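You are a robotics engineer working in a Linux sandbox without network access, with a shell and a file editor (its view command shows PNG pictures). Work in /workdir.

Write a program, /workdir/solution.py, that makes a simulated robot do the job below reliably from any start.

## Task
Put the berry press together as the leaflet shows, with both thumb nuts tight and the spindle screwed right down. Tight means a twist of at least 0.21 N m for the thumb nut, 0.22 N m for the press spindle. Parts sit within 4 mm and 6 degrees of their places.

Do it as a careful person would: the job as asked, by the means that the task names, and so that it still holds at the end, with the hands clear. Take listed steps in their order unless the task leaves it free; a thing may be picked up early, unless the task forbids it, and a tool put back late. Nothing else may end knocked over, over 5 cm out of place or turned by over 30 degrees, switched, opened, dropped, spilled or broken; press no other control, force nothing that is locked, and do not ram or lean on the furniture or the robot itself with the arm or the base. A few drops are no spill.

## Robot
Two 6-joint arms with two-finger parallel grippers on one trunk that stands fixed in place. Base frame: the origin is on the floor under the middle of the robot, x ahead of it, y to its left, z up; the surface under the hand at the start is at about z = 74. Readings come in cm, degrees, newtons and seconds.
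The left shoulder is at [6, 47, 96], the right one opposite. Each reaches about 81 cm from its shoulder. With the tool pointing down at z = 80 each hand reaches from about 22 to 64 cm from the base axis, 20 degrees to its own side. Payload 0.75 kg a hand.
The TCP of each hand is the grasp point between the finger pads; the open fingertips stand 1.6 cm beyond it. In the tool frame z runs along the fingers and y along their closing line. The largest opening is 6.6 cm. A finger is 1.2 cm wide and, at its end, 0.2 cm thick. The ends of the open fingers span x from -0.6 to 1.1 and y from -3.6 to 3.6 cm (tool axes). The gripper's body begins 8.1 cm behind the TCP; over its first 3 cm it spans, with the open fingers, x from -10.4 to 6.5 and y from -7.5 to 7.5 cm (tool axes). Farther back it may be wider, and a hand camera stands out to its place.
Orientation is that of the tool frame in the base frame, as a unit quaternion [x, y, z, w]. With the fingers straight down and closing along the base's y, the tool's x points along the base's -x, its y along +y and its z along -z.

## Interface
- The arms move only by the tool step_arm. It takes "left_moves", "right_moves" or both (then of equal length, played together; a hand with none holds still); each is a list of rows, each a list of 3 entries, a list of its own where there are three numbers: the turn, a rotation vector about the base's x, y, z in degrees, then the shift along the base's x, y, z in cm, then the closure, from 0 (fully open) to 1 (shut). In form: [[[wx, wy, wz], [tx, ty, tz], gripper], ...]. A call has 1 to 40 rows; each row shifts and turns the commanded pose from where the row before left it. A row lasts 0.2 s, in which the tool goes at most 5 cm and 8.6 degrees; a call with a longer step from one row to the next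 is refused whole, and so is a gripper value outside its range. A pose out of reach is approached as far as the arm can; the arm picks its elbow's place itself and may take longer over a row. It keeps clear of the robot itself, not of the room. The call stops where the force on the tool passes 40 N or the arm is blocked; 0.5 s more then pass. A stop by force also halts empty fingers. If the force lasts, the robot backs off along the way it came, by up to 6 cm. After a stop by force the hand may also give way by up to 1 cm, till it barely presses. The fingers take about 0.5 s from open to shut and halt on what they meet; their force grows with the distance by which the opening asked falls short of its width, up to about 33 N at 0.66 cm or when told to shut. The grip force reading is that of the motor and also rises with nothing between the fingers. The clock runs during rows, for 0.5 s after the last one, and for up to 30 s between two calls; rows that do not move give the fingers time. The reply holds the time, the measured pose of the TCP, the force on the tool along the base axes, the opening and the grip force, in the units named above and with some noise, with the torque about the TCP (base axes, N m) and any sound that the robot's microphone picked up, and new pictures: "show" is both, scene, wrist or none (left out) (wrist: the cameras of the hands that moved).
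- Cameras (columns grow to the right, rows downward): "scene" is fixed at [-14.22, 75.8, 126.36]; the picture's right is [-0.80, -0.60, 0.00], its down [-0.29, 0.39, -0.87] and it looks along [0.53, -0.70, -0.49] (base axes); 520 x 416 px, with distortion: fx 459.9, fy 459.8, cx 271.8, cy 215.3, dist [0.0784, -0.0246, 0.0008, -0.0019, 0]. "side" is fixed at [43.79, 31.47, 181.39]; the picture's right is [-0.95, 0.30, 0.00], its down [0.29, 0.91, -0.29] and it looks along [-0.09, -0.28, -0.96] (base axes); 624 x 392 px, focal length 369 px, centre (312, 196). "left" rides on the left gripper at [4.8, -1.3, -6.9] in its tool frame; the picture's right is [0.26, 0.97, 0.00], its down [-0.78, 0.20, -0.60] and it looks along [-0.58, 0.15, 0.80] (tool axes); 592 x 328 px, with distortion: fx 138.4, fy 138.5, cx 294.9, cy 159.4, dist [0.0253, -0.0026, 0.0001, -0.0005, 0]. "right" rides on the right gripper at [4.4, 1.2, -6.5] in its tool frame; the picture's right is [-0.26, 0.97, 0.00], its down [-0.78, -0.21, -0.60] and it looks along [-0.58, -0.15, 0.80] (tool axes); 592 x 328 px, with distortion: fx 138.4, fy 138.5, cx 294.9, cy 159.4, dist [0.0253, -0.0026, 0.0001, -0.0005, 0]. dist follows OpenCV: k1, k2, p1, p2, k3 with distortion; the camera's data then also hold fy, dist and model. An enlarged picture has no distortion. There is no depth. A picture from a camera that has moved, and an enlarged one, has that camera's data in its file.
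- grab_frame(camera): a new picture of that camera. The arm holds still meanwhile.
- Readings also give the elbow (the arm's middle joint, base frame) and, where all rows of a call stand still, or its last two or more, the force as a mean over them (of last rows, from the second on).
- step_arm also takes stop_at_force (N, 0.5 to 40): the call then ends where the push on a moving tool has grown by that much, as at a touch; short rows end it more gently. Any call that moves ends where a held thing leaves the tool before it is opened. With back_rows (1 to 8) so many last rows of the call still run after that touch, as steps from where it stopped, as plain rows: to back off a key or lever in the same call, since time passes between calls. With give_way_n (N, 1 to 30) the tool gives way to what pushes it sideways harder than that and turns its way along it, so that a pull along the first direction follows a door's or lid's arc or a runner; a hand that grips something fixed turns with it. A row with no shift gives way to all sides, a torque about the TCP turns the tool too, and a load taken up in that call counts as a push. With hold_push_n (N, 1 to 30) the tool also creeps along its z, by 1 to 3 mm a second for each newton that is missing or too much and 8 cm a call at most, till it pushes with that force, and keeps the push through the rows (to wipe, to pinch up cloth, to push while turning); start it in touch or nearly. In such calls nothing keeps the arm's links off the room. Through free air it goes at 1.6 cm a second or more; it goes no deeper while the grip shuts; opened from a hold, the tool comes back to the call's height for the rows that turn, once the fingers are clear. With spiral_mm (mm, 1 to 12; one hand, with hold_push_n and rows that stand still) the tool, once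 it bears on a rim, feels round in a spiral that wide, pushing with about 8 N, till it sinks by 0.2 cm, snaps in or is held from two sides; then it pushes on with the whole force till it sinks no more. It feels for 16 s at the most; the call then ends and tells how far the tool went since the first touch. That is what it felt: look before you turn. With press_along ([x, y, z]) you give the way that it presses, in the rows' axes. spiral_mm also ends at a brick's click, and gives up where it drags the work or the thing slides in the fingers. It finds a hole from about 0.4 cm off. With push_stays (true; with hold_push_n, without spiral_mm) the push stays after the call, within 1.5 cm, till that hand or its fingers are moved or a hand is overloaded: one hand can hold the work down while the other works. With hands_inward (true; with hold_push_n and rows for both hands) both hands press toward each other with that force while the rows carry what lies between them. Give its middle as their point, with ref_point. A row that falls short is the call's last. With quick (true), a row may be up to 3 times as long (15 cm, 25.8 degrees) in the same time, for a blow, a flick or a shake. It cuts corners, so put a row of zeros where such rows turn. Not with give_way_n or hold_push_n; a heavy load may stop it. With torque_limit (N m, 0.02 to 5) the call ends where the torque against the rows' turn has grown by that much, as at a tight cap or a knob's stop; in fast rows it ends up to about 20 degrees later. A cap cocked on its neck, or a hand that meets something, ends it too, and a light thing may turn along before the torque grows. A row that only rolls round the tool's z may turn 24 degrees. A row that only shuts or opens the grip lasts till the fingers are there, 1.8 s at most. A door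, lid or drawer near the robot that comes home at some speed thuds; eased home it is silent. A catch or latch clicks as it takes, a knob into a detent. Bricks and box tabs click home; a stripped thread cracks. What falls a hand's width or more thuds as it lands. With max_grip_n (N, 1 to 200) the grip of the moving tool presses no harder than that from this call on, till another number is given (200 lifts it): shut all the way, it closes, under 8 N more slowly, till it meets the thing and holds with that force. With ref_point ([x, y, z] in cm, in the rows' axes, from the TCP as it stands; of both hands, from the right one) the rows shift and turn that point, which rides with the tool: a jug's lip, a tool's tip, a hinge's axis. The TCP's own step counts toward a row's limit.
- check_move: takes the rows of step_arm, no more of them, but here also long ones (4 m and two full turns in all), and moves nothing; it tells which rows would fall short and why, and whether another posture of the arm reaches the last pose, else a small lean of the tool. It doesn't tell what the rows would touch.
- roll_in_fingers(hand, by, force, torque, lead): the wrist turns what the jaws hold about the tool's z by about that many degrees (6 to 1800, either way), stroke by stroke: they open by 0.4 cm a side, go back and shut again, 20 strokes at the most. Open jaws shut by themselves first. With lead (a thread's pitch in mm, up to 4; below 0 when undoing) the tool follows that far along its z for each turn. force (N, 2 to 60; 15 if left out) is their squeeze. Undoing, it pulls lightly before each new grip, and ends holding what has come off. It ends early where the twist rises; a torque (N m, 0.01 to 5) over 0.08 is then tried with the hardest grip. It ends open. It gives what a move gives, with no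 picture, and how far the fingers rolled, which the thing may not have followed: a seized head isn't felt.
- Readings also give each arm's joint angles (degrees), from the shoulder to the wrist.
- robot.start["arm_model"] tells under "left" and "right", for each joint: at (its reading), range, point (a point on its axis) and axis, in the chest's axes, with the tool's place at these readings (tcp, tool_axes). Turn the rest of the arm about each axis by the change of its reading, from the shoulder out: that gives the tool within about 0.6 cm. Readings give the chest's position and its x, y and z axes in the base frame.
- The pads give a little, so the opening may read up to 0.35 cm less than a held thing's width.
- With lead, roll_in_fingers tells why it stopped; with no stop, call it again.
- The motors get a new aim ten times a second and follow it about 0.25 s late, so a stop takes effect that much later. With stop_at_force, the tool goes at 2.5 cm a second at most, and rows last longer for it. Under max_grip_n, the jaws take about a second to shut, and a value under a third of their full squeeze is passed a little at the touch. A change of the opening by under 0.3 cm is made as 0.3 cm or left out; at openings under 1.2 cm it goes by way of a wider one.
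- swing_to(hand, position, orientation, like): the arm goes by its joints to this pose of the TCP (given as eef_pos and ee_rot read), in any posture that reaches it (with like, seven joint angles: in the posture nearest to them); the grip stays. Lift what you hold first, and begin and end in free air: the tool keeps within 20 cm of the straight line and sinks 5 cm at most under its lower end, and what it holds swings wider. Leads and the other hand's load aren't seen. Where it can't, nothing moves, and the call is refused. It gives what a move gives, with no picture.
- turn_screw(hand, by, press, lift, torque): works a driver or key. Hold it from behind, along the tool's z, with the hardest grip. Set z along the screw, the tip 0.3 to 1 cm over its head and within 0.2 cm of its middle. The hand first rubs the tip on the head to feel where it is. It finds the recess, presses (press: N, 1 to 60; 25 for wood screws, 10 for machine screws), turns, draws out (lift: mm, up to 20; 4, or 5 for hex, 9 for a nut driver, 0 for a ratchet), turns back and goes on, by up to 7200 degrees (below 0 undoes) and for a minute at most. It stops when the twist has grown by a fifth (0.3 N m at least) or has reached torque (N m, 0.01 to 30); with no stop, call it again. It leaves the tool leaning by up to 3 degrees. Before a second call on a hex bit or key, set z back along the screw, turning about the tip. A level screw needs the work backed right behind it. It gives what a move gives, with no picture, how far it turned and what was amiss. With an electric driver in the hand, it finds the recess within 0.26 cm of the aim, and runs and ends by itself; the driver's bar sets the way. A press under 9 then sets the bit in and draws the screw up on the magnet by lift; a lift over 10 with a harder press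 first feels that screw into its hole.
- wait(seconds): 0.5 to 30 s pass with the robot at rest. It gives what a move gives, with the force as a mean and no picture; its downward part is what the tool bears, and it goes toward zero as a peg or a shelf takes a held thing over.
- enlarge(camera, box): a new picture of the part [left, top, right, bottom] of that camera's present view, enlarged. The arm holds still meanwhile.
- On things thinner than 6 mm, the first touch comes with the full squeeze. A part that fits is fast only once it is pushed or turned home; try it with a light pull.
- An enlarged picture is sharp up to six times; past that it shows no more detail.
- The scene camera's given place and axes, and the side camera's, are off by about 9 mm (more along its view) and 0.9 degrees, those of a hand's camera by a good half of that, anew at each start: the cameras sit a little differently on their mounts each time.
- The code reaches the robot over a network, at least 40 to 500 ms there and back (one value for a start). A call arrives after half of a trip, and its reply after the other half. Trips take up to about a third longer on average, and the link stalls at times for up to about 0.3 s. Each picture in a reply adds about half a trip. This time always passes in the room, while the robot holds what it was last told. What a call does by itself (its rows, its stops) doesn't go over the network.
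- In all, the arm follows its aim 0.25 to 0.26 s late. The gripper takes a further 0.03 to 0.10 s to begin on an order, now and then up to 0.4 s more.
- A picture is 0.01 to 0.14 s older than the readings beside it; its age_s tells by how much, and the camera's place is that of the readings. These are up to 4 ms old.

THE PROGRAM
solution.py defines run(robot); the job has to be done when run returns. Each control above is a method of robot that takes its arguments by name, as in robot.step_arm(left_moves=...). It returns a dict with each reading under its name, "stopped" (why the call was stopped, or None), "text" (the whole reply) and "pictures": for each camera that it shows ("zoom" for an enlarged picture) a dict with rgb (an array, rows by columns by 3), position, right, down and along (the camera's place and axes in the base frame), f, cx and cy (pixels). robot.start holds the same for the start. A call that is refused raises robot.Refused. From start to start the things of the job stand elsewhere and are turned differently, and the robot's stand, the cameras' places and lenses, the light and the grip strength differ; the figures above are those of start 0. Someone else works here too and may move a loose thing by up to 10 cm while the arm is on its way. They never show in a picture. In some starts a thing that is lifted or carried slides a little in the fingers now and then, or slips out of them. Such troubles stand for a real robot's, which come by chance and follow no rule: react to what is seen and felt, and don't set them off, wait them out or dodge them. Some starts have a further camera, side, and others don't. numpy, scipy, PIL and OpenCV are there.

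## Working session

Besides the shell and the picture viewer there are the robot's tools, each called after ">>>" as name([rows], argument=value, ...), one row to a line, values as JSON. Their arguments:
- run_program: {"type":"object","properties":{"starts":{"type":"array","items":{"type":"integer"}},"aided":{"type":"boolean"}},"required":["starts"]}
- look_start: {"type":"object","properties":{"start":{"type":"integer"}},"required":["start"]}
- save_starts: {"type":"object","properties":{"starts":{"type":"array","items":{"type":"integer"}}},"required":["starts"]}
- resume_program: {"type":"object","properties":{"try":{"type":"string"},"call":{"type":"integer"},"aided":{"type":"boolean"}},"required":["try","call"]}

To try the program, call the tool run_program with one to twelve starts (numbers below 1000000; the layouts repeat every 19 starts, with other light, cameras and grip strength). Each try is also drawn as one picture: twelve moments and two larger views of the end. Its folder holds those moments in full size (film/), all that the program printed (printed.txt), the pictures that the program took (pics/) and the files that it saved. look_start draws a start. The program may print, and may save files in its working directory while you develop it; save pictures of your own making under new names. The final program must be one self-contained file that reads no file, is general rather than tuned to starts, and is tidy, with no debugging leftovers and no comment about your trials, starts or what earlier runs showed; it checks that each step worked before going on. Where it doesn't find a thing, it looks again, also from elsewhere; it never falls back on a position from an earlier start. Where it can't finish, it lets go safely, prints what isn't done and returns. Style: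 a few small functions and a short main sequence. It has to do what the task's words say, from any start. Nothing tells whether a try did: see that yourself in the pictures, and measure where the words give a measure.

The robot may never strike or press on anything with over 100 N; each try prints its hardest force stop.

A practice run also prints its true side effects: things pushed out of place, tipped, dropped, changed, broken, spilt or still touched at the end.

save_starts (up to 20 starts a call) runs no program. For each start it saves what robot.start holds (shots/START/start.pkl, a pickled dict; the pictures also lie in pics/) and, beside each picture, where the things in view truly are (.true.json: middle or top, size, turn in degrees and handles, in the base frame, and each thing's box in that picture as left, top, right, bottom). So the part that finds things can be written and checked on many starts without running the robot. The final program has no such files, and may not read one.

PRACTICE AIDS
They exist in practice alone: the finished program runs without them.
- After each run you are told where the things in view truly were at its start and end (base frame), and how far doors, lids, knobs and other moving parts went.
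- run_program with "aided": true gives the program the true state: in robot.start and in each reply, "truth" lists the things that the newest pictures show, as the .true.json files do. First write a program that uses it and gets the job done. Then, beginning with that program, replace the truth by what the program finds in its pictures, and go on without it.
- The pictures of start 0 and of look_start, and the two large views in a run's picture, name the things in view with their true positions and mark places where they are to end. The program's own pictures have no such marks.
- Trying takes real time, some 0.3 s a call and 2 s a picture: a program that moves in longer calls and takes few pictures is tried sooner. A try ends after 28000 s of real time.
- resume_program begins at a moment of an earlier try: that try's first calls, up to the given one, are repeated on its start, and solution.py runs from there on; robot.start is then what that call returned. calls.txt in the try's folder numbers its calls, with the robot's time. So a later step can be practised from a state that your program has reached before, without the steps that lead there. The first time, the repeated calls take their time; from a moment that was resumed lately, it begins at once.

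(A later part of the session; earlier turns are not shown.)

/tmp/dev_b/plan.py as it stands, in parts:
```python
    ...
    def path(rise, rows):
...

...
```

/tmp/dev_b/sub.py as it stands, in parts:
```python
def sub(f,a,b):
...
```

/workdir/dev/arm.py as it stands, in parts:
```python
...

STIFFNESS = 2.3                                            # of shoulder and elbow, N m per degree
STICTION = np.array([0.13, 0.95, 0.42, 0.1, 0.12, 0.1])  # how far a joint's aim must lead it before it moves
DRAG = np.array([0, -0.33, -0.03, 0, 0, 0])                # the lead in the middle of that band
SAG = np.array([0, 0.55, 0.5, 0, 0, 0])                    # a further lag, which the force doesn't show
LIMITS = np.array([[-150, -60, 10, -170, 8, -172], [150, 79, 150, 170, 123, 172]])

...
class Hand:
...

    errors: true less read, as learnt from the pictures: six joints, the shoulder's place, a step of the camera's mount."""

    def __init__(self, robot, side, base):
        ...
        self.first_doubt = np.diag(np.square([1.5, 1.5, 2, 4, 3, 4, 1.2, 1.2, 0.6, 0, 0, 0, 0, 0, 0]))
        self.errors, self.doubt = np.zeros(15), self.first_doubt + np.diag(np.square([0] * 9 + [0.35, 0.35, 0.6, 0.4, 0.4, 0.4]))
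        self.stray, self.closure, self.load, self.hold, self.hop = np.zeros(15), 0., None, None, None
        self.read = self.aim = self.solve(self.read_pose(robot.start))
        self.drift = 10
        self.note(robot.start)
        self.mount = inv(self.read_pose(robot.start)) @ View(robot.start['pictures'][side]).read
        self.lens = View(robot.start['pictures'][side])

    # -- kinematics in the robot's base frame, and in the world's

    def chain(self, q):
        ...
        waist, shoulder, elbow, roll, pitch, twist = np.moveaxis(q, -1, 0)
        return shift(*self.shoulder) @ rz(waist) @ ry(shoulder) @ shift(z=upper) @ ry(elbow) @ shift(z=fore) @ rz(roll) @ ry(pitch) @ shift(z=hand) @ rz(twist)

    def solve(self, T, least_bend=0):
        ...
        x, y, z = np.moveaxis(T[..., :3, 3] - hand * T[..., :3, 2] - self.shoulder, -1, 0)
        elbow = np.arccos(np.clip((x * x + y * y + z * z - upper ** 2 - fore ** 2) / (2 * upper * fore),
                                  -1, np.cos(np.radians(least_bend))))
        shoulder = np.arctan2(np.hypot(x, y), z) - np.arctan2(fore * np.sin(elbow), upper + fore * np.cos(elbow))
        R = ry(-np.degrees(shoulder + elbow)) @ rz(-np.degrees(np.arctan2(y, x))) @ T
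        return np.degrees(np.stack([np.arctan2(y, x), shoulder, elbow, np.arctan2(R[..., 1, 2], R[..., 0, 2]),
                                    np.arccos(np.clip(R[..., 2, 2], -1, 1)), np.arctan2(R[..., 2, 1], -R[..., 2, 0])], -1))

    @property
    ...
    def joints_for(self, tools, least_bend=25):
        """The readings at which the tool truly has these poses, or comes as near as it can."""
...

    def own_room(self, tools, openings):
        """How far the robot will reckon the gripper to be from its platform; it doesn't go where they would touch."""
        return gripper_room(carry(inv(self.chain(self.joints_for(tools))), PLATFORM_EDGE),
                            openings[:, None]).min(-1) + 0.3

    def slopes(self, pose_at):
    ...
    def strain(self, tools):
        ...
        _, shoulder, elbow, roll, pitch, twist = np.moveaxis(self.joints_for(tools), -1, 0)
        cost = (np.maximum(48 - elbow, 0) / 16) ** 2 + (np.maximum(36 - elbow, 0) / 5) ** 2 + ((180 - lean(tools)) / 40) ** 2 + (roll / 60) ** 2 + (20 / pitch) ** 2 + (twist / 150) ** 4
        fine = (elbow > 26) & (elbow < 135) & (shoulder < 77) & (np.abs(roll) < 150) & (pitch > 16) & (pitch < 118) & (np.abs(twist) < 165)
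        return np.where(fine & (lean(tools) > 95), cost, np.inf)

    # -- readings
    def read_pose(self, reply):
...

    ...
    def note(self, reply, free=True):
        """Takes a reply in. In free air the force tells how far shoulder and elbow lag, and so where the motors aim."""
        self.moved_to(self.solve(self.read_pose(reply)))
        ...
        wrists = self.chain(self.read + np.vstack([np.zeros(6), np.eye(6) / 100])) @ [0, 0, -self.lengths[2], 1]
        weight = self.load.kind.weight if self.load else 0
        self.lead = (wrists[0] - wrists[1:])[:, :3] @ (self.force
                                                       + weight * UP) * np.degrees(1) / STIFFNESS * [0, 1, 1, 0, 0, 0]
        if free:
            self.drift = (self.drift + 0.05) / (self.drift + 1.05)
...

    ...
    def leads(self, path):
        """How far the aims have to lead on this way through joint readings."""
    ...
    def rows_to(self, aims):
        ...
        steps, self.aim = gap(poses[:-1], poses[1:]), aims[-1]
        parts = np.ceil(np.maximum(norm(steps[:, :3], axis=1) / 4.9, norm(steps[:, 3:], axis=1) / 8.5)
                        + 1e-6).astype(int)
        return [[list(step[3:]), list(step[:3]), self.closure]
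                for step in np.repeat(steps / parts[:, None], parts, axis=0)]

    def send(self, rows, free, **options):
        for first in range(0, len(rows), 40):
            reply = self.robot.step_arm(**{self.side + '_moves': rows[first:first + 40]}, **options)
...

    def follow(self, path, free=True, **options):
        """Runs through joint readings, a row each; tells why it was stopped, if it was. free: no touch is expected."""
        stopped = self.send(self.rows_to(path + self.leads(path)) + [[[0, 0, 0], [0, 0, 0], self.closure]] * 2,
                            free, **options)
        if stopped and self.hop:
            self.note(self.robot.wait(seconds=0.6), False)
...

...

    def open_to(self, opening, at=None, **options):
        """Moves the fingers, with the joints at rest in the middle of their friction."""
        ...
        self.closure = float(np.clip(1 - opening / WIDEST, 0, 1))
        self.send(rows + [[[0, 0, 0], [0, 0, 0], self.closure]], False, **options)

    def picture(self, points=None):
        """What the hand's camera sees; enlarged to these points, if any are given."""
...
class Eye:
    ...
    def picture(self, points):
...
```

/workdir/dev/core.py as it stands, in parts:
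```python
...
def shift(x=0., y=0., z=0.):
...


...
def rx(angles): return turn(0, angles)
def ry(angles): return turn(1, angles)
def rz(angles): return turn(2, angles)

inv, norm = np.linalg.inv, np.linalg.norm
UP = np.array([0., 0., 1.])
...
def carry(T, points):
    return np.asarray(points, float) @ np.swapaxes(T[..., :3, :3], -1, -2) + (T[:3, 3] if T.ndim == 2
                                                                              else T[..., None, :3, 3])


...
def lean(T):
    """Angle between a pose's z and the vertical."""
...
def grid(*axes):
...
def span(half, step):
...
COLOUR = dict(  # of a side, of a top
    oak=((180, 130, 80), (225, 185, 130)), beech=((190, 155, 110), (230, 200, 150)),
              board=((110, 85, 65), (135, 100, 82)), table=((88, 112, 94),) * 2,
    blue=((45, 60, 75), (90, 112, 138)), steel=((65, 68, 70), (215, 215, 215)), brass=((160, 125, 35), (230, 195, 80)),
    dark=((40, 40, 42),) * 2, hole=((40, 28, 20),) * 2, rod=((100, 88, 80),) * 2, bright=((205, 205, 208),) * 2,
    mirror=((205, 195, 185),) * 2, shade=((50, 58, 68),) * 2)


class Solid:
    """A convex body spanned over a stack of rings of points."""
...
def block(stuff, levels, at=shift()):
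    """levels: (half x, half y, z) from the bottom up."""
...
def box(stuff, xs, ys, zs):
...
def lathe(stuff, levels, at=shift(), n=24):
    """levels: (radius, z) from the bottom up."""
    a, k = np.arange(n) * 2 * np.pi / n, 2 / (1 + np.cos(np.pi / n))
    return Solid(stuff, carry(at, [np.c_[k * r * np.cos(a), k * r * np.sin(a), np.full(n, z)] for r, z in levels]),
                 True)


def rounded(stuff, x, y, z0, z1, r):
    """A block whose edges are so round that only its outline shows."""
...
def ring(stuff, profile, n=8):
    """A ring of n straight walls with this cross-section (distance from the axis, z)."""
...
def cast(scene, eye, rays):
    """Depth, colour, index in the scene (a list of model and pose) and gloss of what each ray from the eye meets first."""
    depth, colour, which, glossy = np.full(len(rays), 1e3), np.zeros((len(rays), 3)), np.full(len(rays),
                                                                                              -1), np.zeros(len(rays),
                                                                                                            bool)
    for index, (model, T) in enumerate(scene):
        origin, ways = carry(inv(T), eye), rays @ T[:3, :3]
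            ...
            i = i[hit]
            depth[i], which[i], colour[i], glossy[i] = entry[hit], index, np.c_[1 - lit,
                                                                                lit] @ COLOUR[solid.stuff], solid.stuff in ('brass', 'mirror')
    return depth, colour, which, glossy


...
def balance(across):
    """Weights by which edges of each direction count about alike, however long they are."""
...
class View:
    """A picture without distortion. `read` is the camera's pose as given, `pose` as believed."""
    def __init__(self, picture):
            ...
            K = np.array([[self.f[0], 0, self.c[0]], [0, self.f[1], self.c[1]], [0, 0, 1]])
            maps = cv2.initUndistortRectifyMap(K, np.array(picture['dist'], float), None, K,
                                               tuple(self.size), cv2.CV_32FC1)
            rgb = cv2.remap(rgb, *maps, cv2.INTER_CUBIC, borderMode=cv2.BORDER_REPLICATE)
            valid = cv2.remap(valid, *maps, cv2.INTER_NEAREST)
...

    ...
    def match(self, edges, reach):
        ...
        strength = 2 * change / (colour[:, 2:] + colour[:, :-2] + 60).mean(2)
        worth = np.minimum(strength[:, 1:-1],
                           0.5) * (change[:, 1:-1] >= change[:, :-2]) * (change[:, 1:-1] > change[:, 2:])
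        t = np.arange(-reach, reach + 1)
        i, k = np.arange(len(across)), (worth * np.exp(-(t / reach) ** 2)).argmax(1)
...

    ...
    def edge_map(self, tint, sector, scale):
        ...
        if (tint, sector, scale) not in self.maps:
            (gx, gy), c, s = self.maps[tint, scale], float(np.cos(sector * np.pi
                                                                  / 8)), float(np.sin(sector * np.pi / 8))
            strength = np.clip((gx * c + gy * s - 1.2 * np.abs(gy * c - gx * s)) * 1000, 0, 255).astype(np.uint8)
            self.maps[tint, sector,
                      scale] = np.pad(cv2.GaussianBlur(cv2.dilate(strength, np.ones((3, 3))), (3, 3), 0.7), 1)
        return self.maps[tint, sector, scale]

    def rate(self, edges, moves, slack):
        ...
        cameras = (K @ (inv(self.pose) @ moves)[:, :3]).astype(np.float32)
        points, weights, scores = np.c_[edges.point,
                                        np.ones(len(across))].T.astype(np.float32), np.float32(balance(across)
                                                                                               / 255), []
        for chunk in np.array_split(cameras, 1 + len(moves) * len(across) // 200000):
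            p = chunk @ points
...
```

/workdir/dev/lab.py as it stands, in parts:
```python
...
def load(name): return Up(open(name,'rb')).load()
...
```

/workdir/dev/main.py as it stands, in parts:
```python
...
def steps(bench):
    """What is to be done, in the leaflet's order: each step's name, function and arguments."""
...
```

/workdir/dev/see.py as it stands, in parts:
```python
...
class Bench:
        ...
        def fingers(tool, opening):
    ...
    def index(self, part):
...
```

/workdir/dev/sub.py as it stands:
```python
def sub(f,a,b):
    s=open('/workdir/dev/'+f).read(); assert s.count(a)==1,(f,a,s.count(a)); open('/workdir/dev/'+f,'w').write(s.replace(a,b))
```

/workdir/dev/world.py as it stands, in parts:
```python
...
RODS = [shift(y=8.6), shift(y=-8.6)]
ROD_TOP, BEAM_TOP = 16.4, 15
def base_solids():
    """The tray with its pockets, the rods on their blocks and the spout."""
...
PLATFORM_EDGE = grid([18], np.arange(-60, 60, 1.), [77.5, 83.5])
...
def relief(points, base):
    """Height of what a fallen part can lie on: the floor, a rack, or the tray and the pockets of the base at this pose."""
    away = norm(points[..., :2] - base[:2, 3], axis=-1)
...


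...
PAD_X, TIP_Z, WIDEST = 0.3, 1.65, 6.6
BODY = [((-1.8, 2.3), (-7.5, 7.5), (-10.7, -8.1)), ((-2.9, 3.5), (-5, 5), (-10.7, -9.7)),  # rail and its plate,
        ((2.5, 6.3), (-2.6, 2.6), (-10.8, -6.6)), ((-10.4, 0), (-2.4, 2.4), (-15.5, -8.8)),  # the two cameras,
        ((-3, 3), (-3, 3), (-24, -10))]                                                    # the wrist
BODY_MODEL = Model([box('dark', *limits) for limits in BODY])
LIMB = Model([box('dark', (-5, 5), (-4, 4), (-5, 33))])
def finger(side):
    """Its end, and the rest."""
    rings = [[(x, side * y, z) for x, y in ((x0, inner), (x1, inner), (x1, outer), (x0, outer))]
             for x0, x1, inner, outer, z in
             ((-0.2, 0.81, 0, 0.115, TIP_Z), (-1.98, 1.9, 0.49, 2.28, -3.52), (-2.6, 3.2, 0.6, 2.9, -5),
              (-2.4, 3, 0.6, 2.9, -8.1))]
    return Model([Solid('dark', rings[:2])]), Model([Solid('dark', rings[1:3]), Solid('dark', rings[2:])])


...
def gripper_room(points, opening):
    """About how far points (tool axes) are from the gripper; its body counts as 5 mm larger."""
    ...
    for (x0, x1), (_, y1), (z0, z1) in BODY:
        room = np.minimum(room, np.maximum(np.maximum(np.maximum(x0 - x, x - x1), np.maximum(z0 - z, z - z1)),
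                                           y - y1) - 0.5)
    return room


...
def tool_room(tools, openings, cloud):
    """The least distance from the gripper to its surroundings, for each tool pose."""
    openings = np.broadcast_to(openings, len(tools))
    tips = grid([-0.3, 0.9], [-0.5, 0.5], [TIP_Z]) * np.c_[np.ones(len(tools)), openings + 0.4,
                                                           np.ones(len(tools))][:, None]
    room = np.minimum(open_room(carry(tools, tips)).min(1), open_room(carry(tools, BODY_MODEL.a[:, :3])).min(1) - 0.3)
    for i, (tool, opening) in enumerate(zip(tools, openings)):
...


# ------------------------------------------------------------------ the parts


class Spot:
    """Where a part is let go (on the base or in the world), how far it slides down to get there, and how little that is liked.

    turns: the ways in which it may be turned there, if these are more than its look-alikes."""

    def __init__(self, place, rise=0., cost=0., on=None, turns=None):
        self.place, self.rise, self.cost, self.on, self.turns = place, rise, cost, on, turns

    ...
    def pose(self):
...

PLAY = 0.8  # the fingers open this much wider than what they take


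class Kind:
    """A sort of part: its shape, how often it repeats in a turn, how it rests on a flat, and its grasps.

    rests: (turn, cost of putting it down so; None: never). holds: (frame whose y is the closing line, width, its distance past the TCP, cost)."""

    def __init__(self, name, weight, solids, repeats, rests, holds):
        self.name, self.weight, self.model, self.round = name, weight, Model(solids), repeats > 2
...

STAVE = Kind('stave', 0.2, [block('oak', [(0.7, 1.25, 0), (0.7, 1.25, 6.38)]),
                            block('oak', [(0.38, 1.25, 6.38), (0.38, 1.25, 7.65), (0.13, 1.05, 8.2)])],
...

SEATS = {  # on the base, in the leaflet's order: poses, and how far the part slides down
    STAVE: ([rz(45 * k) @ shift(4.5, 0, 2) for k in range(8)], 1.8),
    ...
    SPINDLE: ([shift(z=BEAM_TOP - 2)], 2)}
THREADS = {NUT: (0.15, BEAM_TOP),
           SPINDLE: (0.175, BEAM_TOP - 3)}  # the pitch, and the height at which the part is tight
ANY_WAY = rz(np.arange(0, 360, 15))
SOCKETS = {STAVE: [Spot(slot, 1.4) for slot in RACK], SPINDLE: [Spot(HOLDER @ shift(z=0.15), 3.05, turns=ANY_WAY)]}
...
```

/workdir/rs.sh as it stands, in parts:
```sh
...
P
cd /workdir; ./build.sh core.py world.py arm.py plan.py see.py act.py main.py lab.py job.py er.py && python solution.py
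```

```bash
cd /workdir/dev; cat sub.py; mkdir -p /workdir/dev_bak_prewrap; cp /tmp/prewrap/*.py /workdir/dev_bak_prewrap/
cat > /tmp/tidy1.py <<'EOF'
import sys; sys.path.insert(0,'/workdir/dev')
from sub import sub
f='core.py'
sub(f,'''    return np.asarray(points, float) @ np.swapaxes(T[..., :3, :3], -1, -2) + (T[:3, 3] if T.ndim == 2
                                                                              else T[..., None, :3, 3])
''','''    origin = T[:3, 3] if T.ndim == 2 else T[..., None, :3, 3]
    return np.asarray(points, float) @ np.swapaxes(T[..., :3, :3], -1, -2) + origin
''')
sub(f,'''    oak=((180, 130, 80), (225, 185, 130)), beech=((190, 155, 110), (230, 200, 150)),
              board=((110, 85, 65), (135, 100, 82)), table=((88, 112, 94),) * 2,
    blue=((45, 60, 75), (90, 112, 138)), steel=((65, 68, 70), (215, 215, 215)), brass=((160, 125, 35), (230, 195, 80)),
    dark=((40, 40, 42),) * 2, hole=((40, 28, 20),) * 2, rod=((100, 88, 80),) * 2, bright=((205, 205, 208),) * 2,
    mirror=((205, 195, 185),) * 2, shade=((50, 58, 68),) * 2)
''','''    oak=((180, 130, 80), (225, 185, 130)), beech=((190, 155, 110), (230, 200, 150)),
    board=((110, 85, 65), (135, 100, 82)), blue=((45, 60, 75), (90, 112, 138)),
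    steel=((65, 68, 70), (215, 215, 215)), brass=((160, 125, 35), (230, 195, 80)),
    table=((88, 112, 94),) * 2, dark=((40, 40, 42),) * 2, hole=((40, 28, 20),) * 2, rod=((100, 88, 80),) * 2,
    bright=((205, 205, 208),) * 2, mirror=((205, 195, 185),) * 2, shade=((50, 58, 68),) * 2)
''')
sub(f,'''    return Solid(stuff, carry(at, [np.c_[k * r * np.cos(a), k * r * np.sin(a), np.full(n, z)] for r, z in levels]),
                 True)
''','''    rings = [np.c_[k * r * np.cos(a), k * r * np.sin(a), np.full(n, z)] for r, z in levels]
    return Solid(stuff, carry(at, rings), smooth=True)
''')
sub(f,'''    """Depth, colour, index in the scene (a list of model and pose) and gloss of what each ray from the eye meets first."""
    depth, colour, which, glossy = np.full(len(rays), 1e3), np.zeros((len(rays), 3)), np.full(len(rays),
                                                                                              -1), np.zeros(len(rays),
                                                                                                            bool)
''','''    """Depth, colour, index and gloss of what each ray from the eye meets first. scene: pairs of model and pose."""
    n = len(rays)
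    depth, colour, which, glossy = np.full(n, 1e3), np.zeros((n, 3)), np.full(n, -1), np.zeros(n, bool)
''')
sub(f,'''            depth[i], which[i], colour[i], glossy[i] = entry[hit], index, np.c_[1 - lit,
                                                                                lit] @ COLOUR[solid.stuff], solid.stuff in ('brass', 'mirror')
''','''            depth[i], colour[i] = entry[hit], np.c_[1 - lit, lit] @ COLOUR[solid.stuff]
            which[i], glossy[i] = index, solid.stuff in ('brass', 'mirror')
''')
sub(f,'''        worth = np.minimum(strength[:, 1:-1],
                           0.5) * (change[:, 1:-1] >= change[:, :-2]) * (change[:, 1:-1] > change[:, 2:])
''','''        peaks = (change[:, 1:-1] >= change[:, :-2]) & (change[:, 1:-1] > change[:, 2:])
        worth = np.minimum(strength[:, 1:-1], 0.5) * peaks
''')
sub(f,'''            (gx, gy), c, s = self.maps[tint, scale], float(np.cos(sector * np.pi
                                                                  / 8)), float(np.sin(sector * np.pi / 8))
''','''            gx, gy = self.maps[tint, scale]
            c, s = float(np.cos(sector * np.pi / 8)), float(np.sin(sector * np.pi / 8))
''')
sub(f,'''            self.maps[tint, sector,
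                      scale] = np.pad(cv2.GaussianBlur(cv2.dilate(strength, np.ones((3, 3))), (3, 3), 0.7), 1)
''','''            widened = cv2.GaussianBlur(cv2.dilate(strength, np.ones((3, 3))), (3, 3), 0.7)
            self.maps[tint, sector, scale] = np.pad(widened, 1)
''')
sub(f,'''        points, weights, scores = np.c_[edges.point,
                                        np.ones(len(across))].T.astype(np.float32), np.float32(balance(across)
                                                                                               / 255), []
''','''        points = np.c_[edges.point, np.ones(len(across))].T.astype(np.float32)
        weights, scores = np.float32(balance(across) / 255), []
''')
sub(f,'''            maps = cv2.initUndistortRectifyMap(K, np.array(picture['dist'], float), None, K,
                                               tuple(self.size), cv2.CV_32FC1)
''','''            dist = np.array(picture['dist'], float)
            maps = cv2.initUndistortRectifyMap(K, dist, None, K, tuple(self.size), cv2.CV_32FC1)
''')

f='world.py'
sub(f,'''    """Height of what a fallen part can lie on: the floor, a rack, or the tray and the pockets of the base at this pose."""''',
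'''    """Height of what a fallen part can lie on: the floor, a rack, or the base (at this pose) with its pockets."""''')
sub(f,'''BODY = [((-1.8, 2.3), (-7.5, 7.5), (-10.7, -8.1)), ((-2.9, 3.5), (-5, 5), (-10.7, -9.7)),  # rail and its plate,
        ((2.5, 6.3), (-2.6, 2.6), (-10.8, -6.6)), ((-10.4, 0), (-2.4, 2.4), (-15.5, -8.8)),  # the two cameras,
        ((-3, 3), (-3, 3), (-24, -10))]                                                    # the wrist
''','''BODY = [((-1.8, 2.3), (-7.5, 7.5), (-10.7, -8.1)), ((-2.9, 3.5), (-5, 5), (-10.7, -9.7)),    # the rail and its plate
        ((2.5, 6.3), (-2.6, 2.6), (-10.8, -6.6)), ((-10.4, 0), (-2.4, 2.4), (-15.5, -8.8)),  # the two cameras
        ((-3, 3), (-3, 3), (-24, -10))]                                                      # the wrist
''')
sub(f,'''    rings = [[(x, side * y, z) for x, y in ((x0, inner), (x1, inner), (x1, outer), (x0, outer))]
             for x0, x1, inner, outer, z in
             ((-0.2, 0.81, 0, 0.115, TIP_Z), (-1.98, 1.9, 0.49, 2.28, -3.52), (-2.6, 3.2, 0.6, 2.9, -5),
              (-2.4, 3, 0.6, 2.9, -8.1))]
''','''    sections = [(-0.2, 0.81, 0, 0.115, TIP_Z), (-1.98, 1.9, 0.49, 2.28, -3.52),
                (-2.6, 3.2, 0.6, 2.9, -5), (-2.4, 3, 0.6, 2.9, -8.1)]
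    rings = [[(x, side * y, z) for x, y in ((x0, inner), (x1, inner), (x1, outer), (x0, outer))]
             for x0, x1, inner, outer, z in sections]
''')
sub(f,'''        room = np.minimum(room, np.maximum(np.maximum(np.maximum(x0 - x, x - x1), np.maximum(z0 - z, z - z1)),
                                           y - y1) - 0.5)
''','''        beside = np.maximum(np.maximum(x0 - x, x - x1), np.maximum(z0 - z, z - z1))
        room = np.minimum(room, np.maximum(beside, y - y1) - 0.5)
''')
sub(f,'''    openings = np.broadcast_to(openings, len(tools))
    tips = grid([-0.3, 0.9], [-0.5, 0.5], [TIP_Z]) * np.c_[np.ones(len(tools)), openings + 0.4,
                                                           np.ones(len(tools))][:, None]
''','''    openings, ones = np.broadcast_to(openings, len(tools)), np.ones(len(tools))
    tips = grid([-0.3, 0.9], [-0.5, 0.5], [TIP_Z]) * np.c_[ones, openings + 0.4, ones][:, None]
''')
sub(f,'''# ------------------------------------------------------------------ the parts


class Spot:
    """Where a part is let go (on the base or in the world), how far it slides down to get there, and how little that is liked.

    turns: the ways in which it may be turned there, if these are more than its look-alikes."""
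''','''# ------------------------------------------------------------------ the parts

PLAY = 0.8  # the fingers open this much wider than what they take


class Spot:
    """Where a part is let go, on the base or in the world. rise: how far it slides down to get there.

    turns: the ways in which it may be turned there, if these are more than its look-alikes."""
''')
sub(f,'''PLAY = 0.8  # the fingers open this much wider than what they take


class Kind:''','''class Kind:''')
sub(f,'''    rests: (turn, cost of putting it down so; None: never). holds: (frame whose y is the closing line, width, its distance past the TCP, cost)."""
''','''    rests: (turn, cost of putting it down so; None: never).
    holds: (frame whose y is the closing line, width, its distance past the TCP, cost)."""
''')
s=open(f).read()
a=s.index("STAVE = Kind("); b=s.index("SEATS = {")
s=s[:a]+'''STAVE = Kind('stave', weight=0.2, repeats=2,
             solids=[block('oak', [(0.7, 1.25, 0), (0.7, 1.25, 6.38)]),
                     block('oak', [(0.38, 1.25, 6.38), (0.38, 1.25, 7.65), (0.13, 1.05, 8.2)])],
             rests=[(shift(), 2), (rx(90), None), (ry(90), None)],
             holds=[(shift(z=5.6) @ rz(90), 1.4, 0.8, 0), (shift(z=7.2) @ rz(90), 0.76, 1.0, 0.5),
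                    (shift(z=5.6), 2.5, 0.8, 0.3), (shift(z=7.0), 2.5, 1.0, 0.6),
                    (shift(z=5.2), 2.5, 1.3, 4), (shift(z=3), 2.5, 1.3, 6), (shift(z=3) @ rz(90), 1.4, 1.0, 6)])
HOOP = Kind('hoop', weight=0.5, repeats=2,
            solids=[*ring('steel', [(4.94, 0), (5.47, 0), (5.47, 1.6), (4.94, 1.6)]),
                    *(box('steel', (s * 5.4, s * 8.07), (-0.68, 0.68), (0, 1.6)) for s in (-1, 1))],
            rests=[(shift(), 0)],
            holds=[(shift(x, 0, 0.95), 1.36, 1.05, 0) for x in (-6.7, 6.7)])
RAM = Kind('ram', weight=0.6, repeats=24,
           solids=[lathe('beech', [(2.85, 0), (3.19, 0.34), (3.19, 1.4)], n=32),
                   lathe('beech', [(1.2, 1.4), (1.2, 9.5)])],
           rests=[(shift(), 0), (ry(102), None)],
           holds=[(shift(z=8.2), 2.4, 0.7, 0), (shift(z=6), 2.4, 0.7, 0.3)])
POST = Kind('post', weight=0.3, repeats=24,
            solids=[lathe('oak', [(1.2, 0), (1.2, 11)]), bore(0.44, 11)],
            rests=[(shift(), 0), (ry(90), None)],
            holds=[(shift(z=9.5), 2.4, 0.4, 0.3), (shift(z=7.5), 2.4, 0.4, 0), (shift(z=5.5), 2.4, 0.4, 0.1),
                   (shift(z=8), 2.4, 1, 4), (shift(z=4), 2.4, 1, 4)])
BEAM = Kind('beam', weight=4.6, repeats=2,
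            solids=[box('blue', (-1.6, 1.6), (-10.2, 10.2), (0, 2)), bore(0.65, 2),
                    *(bore(0.47, 2, rod) for rod in RODS)],
            rests=[(shift(), 0), (ry(90), None)],
            holds=[*((shift(0, y, 1.1) @ rz(90), 3.2, 0.9, (y / 2) ** 2) for y in span(4, 2)),
                   (shift(z=1.5) @ rz(90), 3.2, 1.05, 2),
                   *((shift(x, 0, 1) @ rx(90), 2, 0.9, 0) for x in (-0.7, 0.7))])
NUT = Kind('nut', weight=0.2, repeats=24,
           solids=[lathe('brass', [(0.78, 0), (0.78, 0.5)]), lathe('brass', [(1.42, 0.5), (1.42, 1.6)]),
                   bore(0.4, 1.6)],
           rests=[(shift(), 0), (ry(90), 3), (ry(180), None)],
           holds=[(shift(z=1.05), 2.84, 1.0, 0), (shift(z=0.85), 2.84, 1.2, 6)])
SPINDLE = Kind('spindle', weight=0.5, repeats=2,
               solids=[rounded('beech', 3.2, 0.79, 5.2, 7, 0.33), lathe('mirror', [(1.1, 3.05), (1.1, 5.2)]),
                       lathe('bright', [(0.3, 0), (0.59, 0.68), (0.59, 3.05)], n=16)],
               rests=[(rx(90), 1)],
               holds=[(shift(z=6.2), 1.5, 0.95, 0), (shift(z=3.6) @ rz(90), 2.2, 0.9, 0.3),
                      *((shift(x, 0, 6.1) @ rx(90), 1.8, 1.1, 1) for x in (-2.5, 2.5))])

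# The base is pulled by the outer wall of a pocket, and pushed at its rim with shut, empty fingers.
PULLS = [(rz(way) @ shift(5.45, 0, 3.1) @ ry(tilt) @ rz(flip), 0.6 + tilt / 50, 0.95, tilt / 15)
         for way, tilt, flip in grid([135, 180, 225], [0, 15], [-90, 90])]
PUSHES = [(rz(way) @ shift(8.3, 0, 1.2) @ rz(spin) @ rx(tilt), 0, TIP_Z, 0)
          for way, spin, tilt in grid([130, 138, 145, 215, 222, 230], range(0, 360, 45), [-25, 0, 25])]
BASE = Kind('base', weight=0, repeats=1, solids=base_solids(), rests=[], holds=PULLS + PUSHES)

'''+s[b:]
open(f,'w').write(s)
sub(f,'''THREADS = {NUT: (0.15, BEAM_TOP),
           SPINDLE: (0.175, BEAM_TOP - 3)}  # the pitch, and the height at which the part is tight
''','''THREADS = {NUT: (0.15, BEAM_TOP), SPINDLE: (0.175, BEAM_TOP - 3)}  # the pitch, and the part's height once tight
''')

f='arm.py'
sub(f,'''STIFFNESS = 2.3                                            # of shoulder and elbow, N m per degree
STICTION = np.array([0.13, 0.95, 0.42, 0.1, 0.12, 0.1])  # how far a joint's aim must lead it before it moves
DRAG = np.array([0, -0.33, -0.03, 0, 0, 0])                # the lead in the middle of that band
SAG = np.array([0, 0.55, 0.5, 0, 0, 0])                    # a further lag, which the force doesn't show
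''','''STIFFNESS = 2.3                                          # of shoulder and elbow, N m per degree
STICTION = np.array([0.13, 0.95, 0.42, 0.1, 0.12, 0.1])  # how far a joint's aim must lead it before it moves
DRAG = np.array([0, -0.33, -0.03, 0, 0, 0])              # the lead in the middle of that band
SAG = np.array([0, 0.55, 0.5, 0, 0, 0])                  # a further lag, which the force doesn't show
''')
sub(f,'''    errors: true less read, as learnt from the pictures: six joints, the shoulder's place, a step of the camera's mount."""''',
'''    errors: true less read, as learnt from the pictures, of six joints, the shoulder's place and the camera's mount.
    load: the part that is carried. hold: its pose in the tool's axes."""''')
sub(f,'''        self.errors, self.doubt = np.zeros(15), self.first_doubt + np.diag(np.square([0] * 9 + [0.35, 0.35, 0.6, 0.4, 0.4, 0.4]))
        self.stray, self.closure, self.load, self.hold, self.hop = np.zeros(15), 0., None, None, None
''','''        self.doubt = self.first_doubt + np.diag(np.square([0] * 9 + [0.35, 0.35, 0.6, 0.4, 0.4, 0.4]))
        self.errors, self.stray = np.zeros(15), np.zeros(15)
        self.closure, self.load, self.hold, self.hop = 0., None, None, None
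''')
sub(f,'''        self.mount = inv(self.read_pose(robot.start)) @ View(robot.start['pictures'][side]).read
        self.lens = View(robot.start['pictures'][side])
''','''        self.lens = View(robot.start['pictures'][side])
        self.mount = inv(self.read_pose(robot.start)) @ self.lens.read
''')
sub(f,'''        return shift(*self.shoulder) @ rz(waist) @ ry(shoulder) @ shift(z=upper) @ ry(elbow) @ shift(z=fore) @ rz(roll) @ ry(pitch) @ shift(z=hand) @ rz(twist)
''','''        wrist = shift(*self.shoulder) @ rz(waist) @ ry(shoulder) @ shift(z=upper) @ ry(elbow) @ shift(z=fore)
        return wrist @ rz(roll) @ ry(pitch) @ shift(z=hand) @ rz(twist)
''')
sub(f,'''        elbow = np.arccos(np.clip((x * x + y * y + z * z - upper ** 2 - fore ** 2) / (2 * upper * fore),
                                  -1, np.cos(np.radians(least_bend))))
''','''        stretch = (x * x + y * y + z * z - upper ** 2 - fore ** 2) / (2 * upper * fore)
        waist, elbow = np.arctan2(y, x), np.arccos(np.clip(stretch, -1, np.cos(np.radians(least_bend))))
''')
sub(f,'''        R = ry(-np.degrees(shoulder + elbow)) @ rz(-np.degrees(np.arctan2(y, x))) @ T
        return np.degrees(np.stack([np.arctan2(y, x), shoulder, elbow, np.arctan2(R[..., 1, 2], R[..., 0, 2]),
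                                    np.arccos(np.clip(R[..., 2, 2], -1, 1)), np.arctan2(R[..., 2, 1], -R[..., 2, 0])], -1))
''','''        R = ry(-np.degrees(shoulder + elbow)) @ rz(-np.degrees(waist)) @ T
        roll, twist = np.arctan2(R[..., 1, 2], R[..., 0, 2]), np.arctan2(R[..., 2, 1], -R[..., 2, 0])
        pitch = np.arccos(np.clip(R[..., 2, 2], -1, 1))
        return np.degrees(np.stack([waist, shoulder, elbow, roll, pitch, twist], -1))
''')
sub(f,'''        return gripper_room(carry(inv(self.chain(self.joints_for(tools))), PLATFORM_EDGE),
                            openings[:, None]).min(-1) + 0.3
''','''        edge = carry(inv(self.chain(self.joints_for(tools))), PLATFORM_EDGE)
        return gripper_room(edge, openings[:, None]).min(-1) + 0.3
''')
sub(f,'''        cost = (np.maximum(48 - elbow, 0) / 16) ** 2 + (np.maximum(36 - elbow, 0) / 5) ** 2 + ((180 - lean(tools)) / 40) ** 2 + (roll / 60) ** 2 + (20 / pitch) ** 2 + (twist / 150) ** 4
        fine = (elbow > 26) & (elbow < 135) & (shoulder < 77) & (np.abs(roll) < 150) & (pitch > 16) & (pitch < 118) & (np.abs(twist) < 165)
        return np.where(fine & (lean(tools) > 95), cost, np.inf)
''','''        stretched = (np.maximum(48 - elbow, 0) / 16) ** 2 + (np.maximum(36 - elbow, 0) / 5) ** 2
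        cost = stretched + ((180 - lean(tools)) / 40) ** 2 + (roll / 60) ** 2 + (20 / pitch) ** 2 + (twist / 150) ** 4
        arm_fine = (elbow > 26) & (elbow < 135) & (shoulder < 77)
        wrist_fine = (np.abs(roll) < 150) & (pitch > 16) & (pitch < 118) & (np.abs(twist) < 165)
        return np.where(arm_fine & wrist_fine & (lean(tools) > 95), cost, np.inf)
''')
sub(f,'''        """Takes a reply in. In free air the force tells how far shoulder and elbow lag, and so where the motors aim."""''',
'''        """Takes a reply in. In free air the force tells how far shoulder and elbow lag behind the motors' aim."""''')
sub(f,'''        weight = self.load.kind.weight if self.load else 0
        self.lead = (wrists[0] - wrists[1:])[:, :3] @ (self.force
                                                       + weight * UP) * np.degrees(1) / STIFFNESS * [0, 1, 1, 0, 0, 0]
''','''        force = self.force + (self.load.kind.weight if self.load else 0) * UP
        self.lead = (wrists[0] - wrists[1:])[:, :3] @ force * np.degrees(1) / STIFFNESS * [0, 1, 1, 0, 0, 0]
''')
sub(f,'''        parts = np.ceil(np.maximum(norm(steps[:, :3], axis=1) / 4.9, norm(steps[:, 3:], axis=1) / 8.5)
                        + 1e-6).astype(int)
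''','''        lengths = np.maximum(norm(steps[:, :3], axis=1) / 4.9, norm(steps[:, 3:], axis=1) / 8.5)
        parts = np.ceil(lengths + 1e-6).astype(int)
''')
sub(f,'''    def send(self, rows, free, **options):
''','''    def still(self, count):
        return [[[0, 0, 0], [0, 0, 0], self.closure]] * count

    def send(self, rows, free, **options):
''')
sub(f,'''        stopped = self.send(self.rows_to(path + self.leads(path)) + [[[0, 0, 0], [0, 0, 0], self.closure]] * 2,
                            free, **options)
''','''        stopped = self.send(self.rows_to(path + self.leads(path)) + self.still(2), free, **options)
''')
sub(f,'''    def open_to(self, opening, at=None, **options):''','''    def open_to(self, opening, at=None):''')
sub(f,'''        self.send(rows + [[[0, 0, 0], [0, 0, 0], self.closure]], False, **options)
''','''        self.send(rows + self.still(1), False)
''')
EOF
python /tmp/tidy1.py; grep -n "open_to(" *.py | grep -E "^(act|main|lab|job|e8|er2|see|plan|arm)\.py" | head -30
```

```text
def sub(f,a,b):
    s=open('/workdir/dev/'+f).read(); assert s.count(a)==1,(f,a,s.count(a)); open('/workdir/dev/'+f,'w').write(s.replace(a,b))
act.py:32:            hand.open_to(opening)
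act.py:35:        hand.open_to(WIDEST)
act.py:65:                hand.open_to(WIDEST)
act.py:87:        hand.open_to(hop.width + PLAY)
act.py:90:        hand.open_to(hop.width + PLAY)
act.py:106:    hand.open_to(0, tool())
act.py:123:    hand.open_to(np.clip(hop.width + PLAY, hand.opening, hand.opening + PLAY + 0.4))
arm.py:216:    def open_to(self, opening, at=None):
main.py:31:        hand.open_to(WIDEST)
```

```bash
cd /workdir/dev; awk 'length>120 {print FILENAME": "FNR": "length}' core.py world.py arm.py plan.py see.py act.py main.py; grep -n "def still" arm.py; grep -n "PULLS" world.py
```

```text
plan.py: 8: 146
plan.py: 12: 147
plan.py: 45: 137
plan.py: 140: 130
plan.py: 173: 126
plan.py: 189: 128
plan.py: 206: 123
plan.py: 235: 138
plan.py: 265: 159
see.py: 7: 124
see.py: 48: 131
see.py: 206: 133
see.py: 231: 123
see.py: 282: 136
see.py: 311: 134
act.py: 18: 134
act.py: 124: 125
act.py: 170: 128
act.py: 212: 123
act.py: 217: 143
act.py: 235: 137
act.py: 323: 125
157:    def still(self, count):
209:PULLS = [(rz(way) @ shift(5.45, 0, 3.1) @ ry(tilt) @ rz(flip), 0.6 + tilt / 50, 0.95, tilt / 15)
213:BASE = Kind('base', weight=0, repeats=1, solids=base_solids(), rests=[], holds=PULLS + PUSHES)
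```

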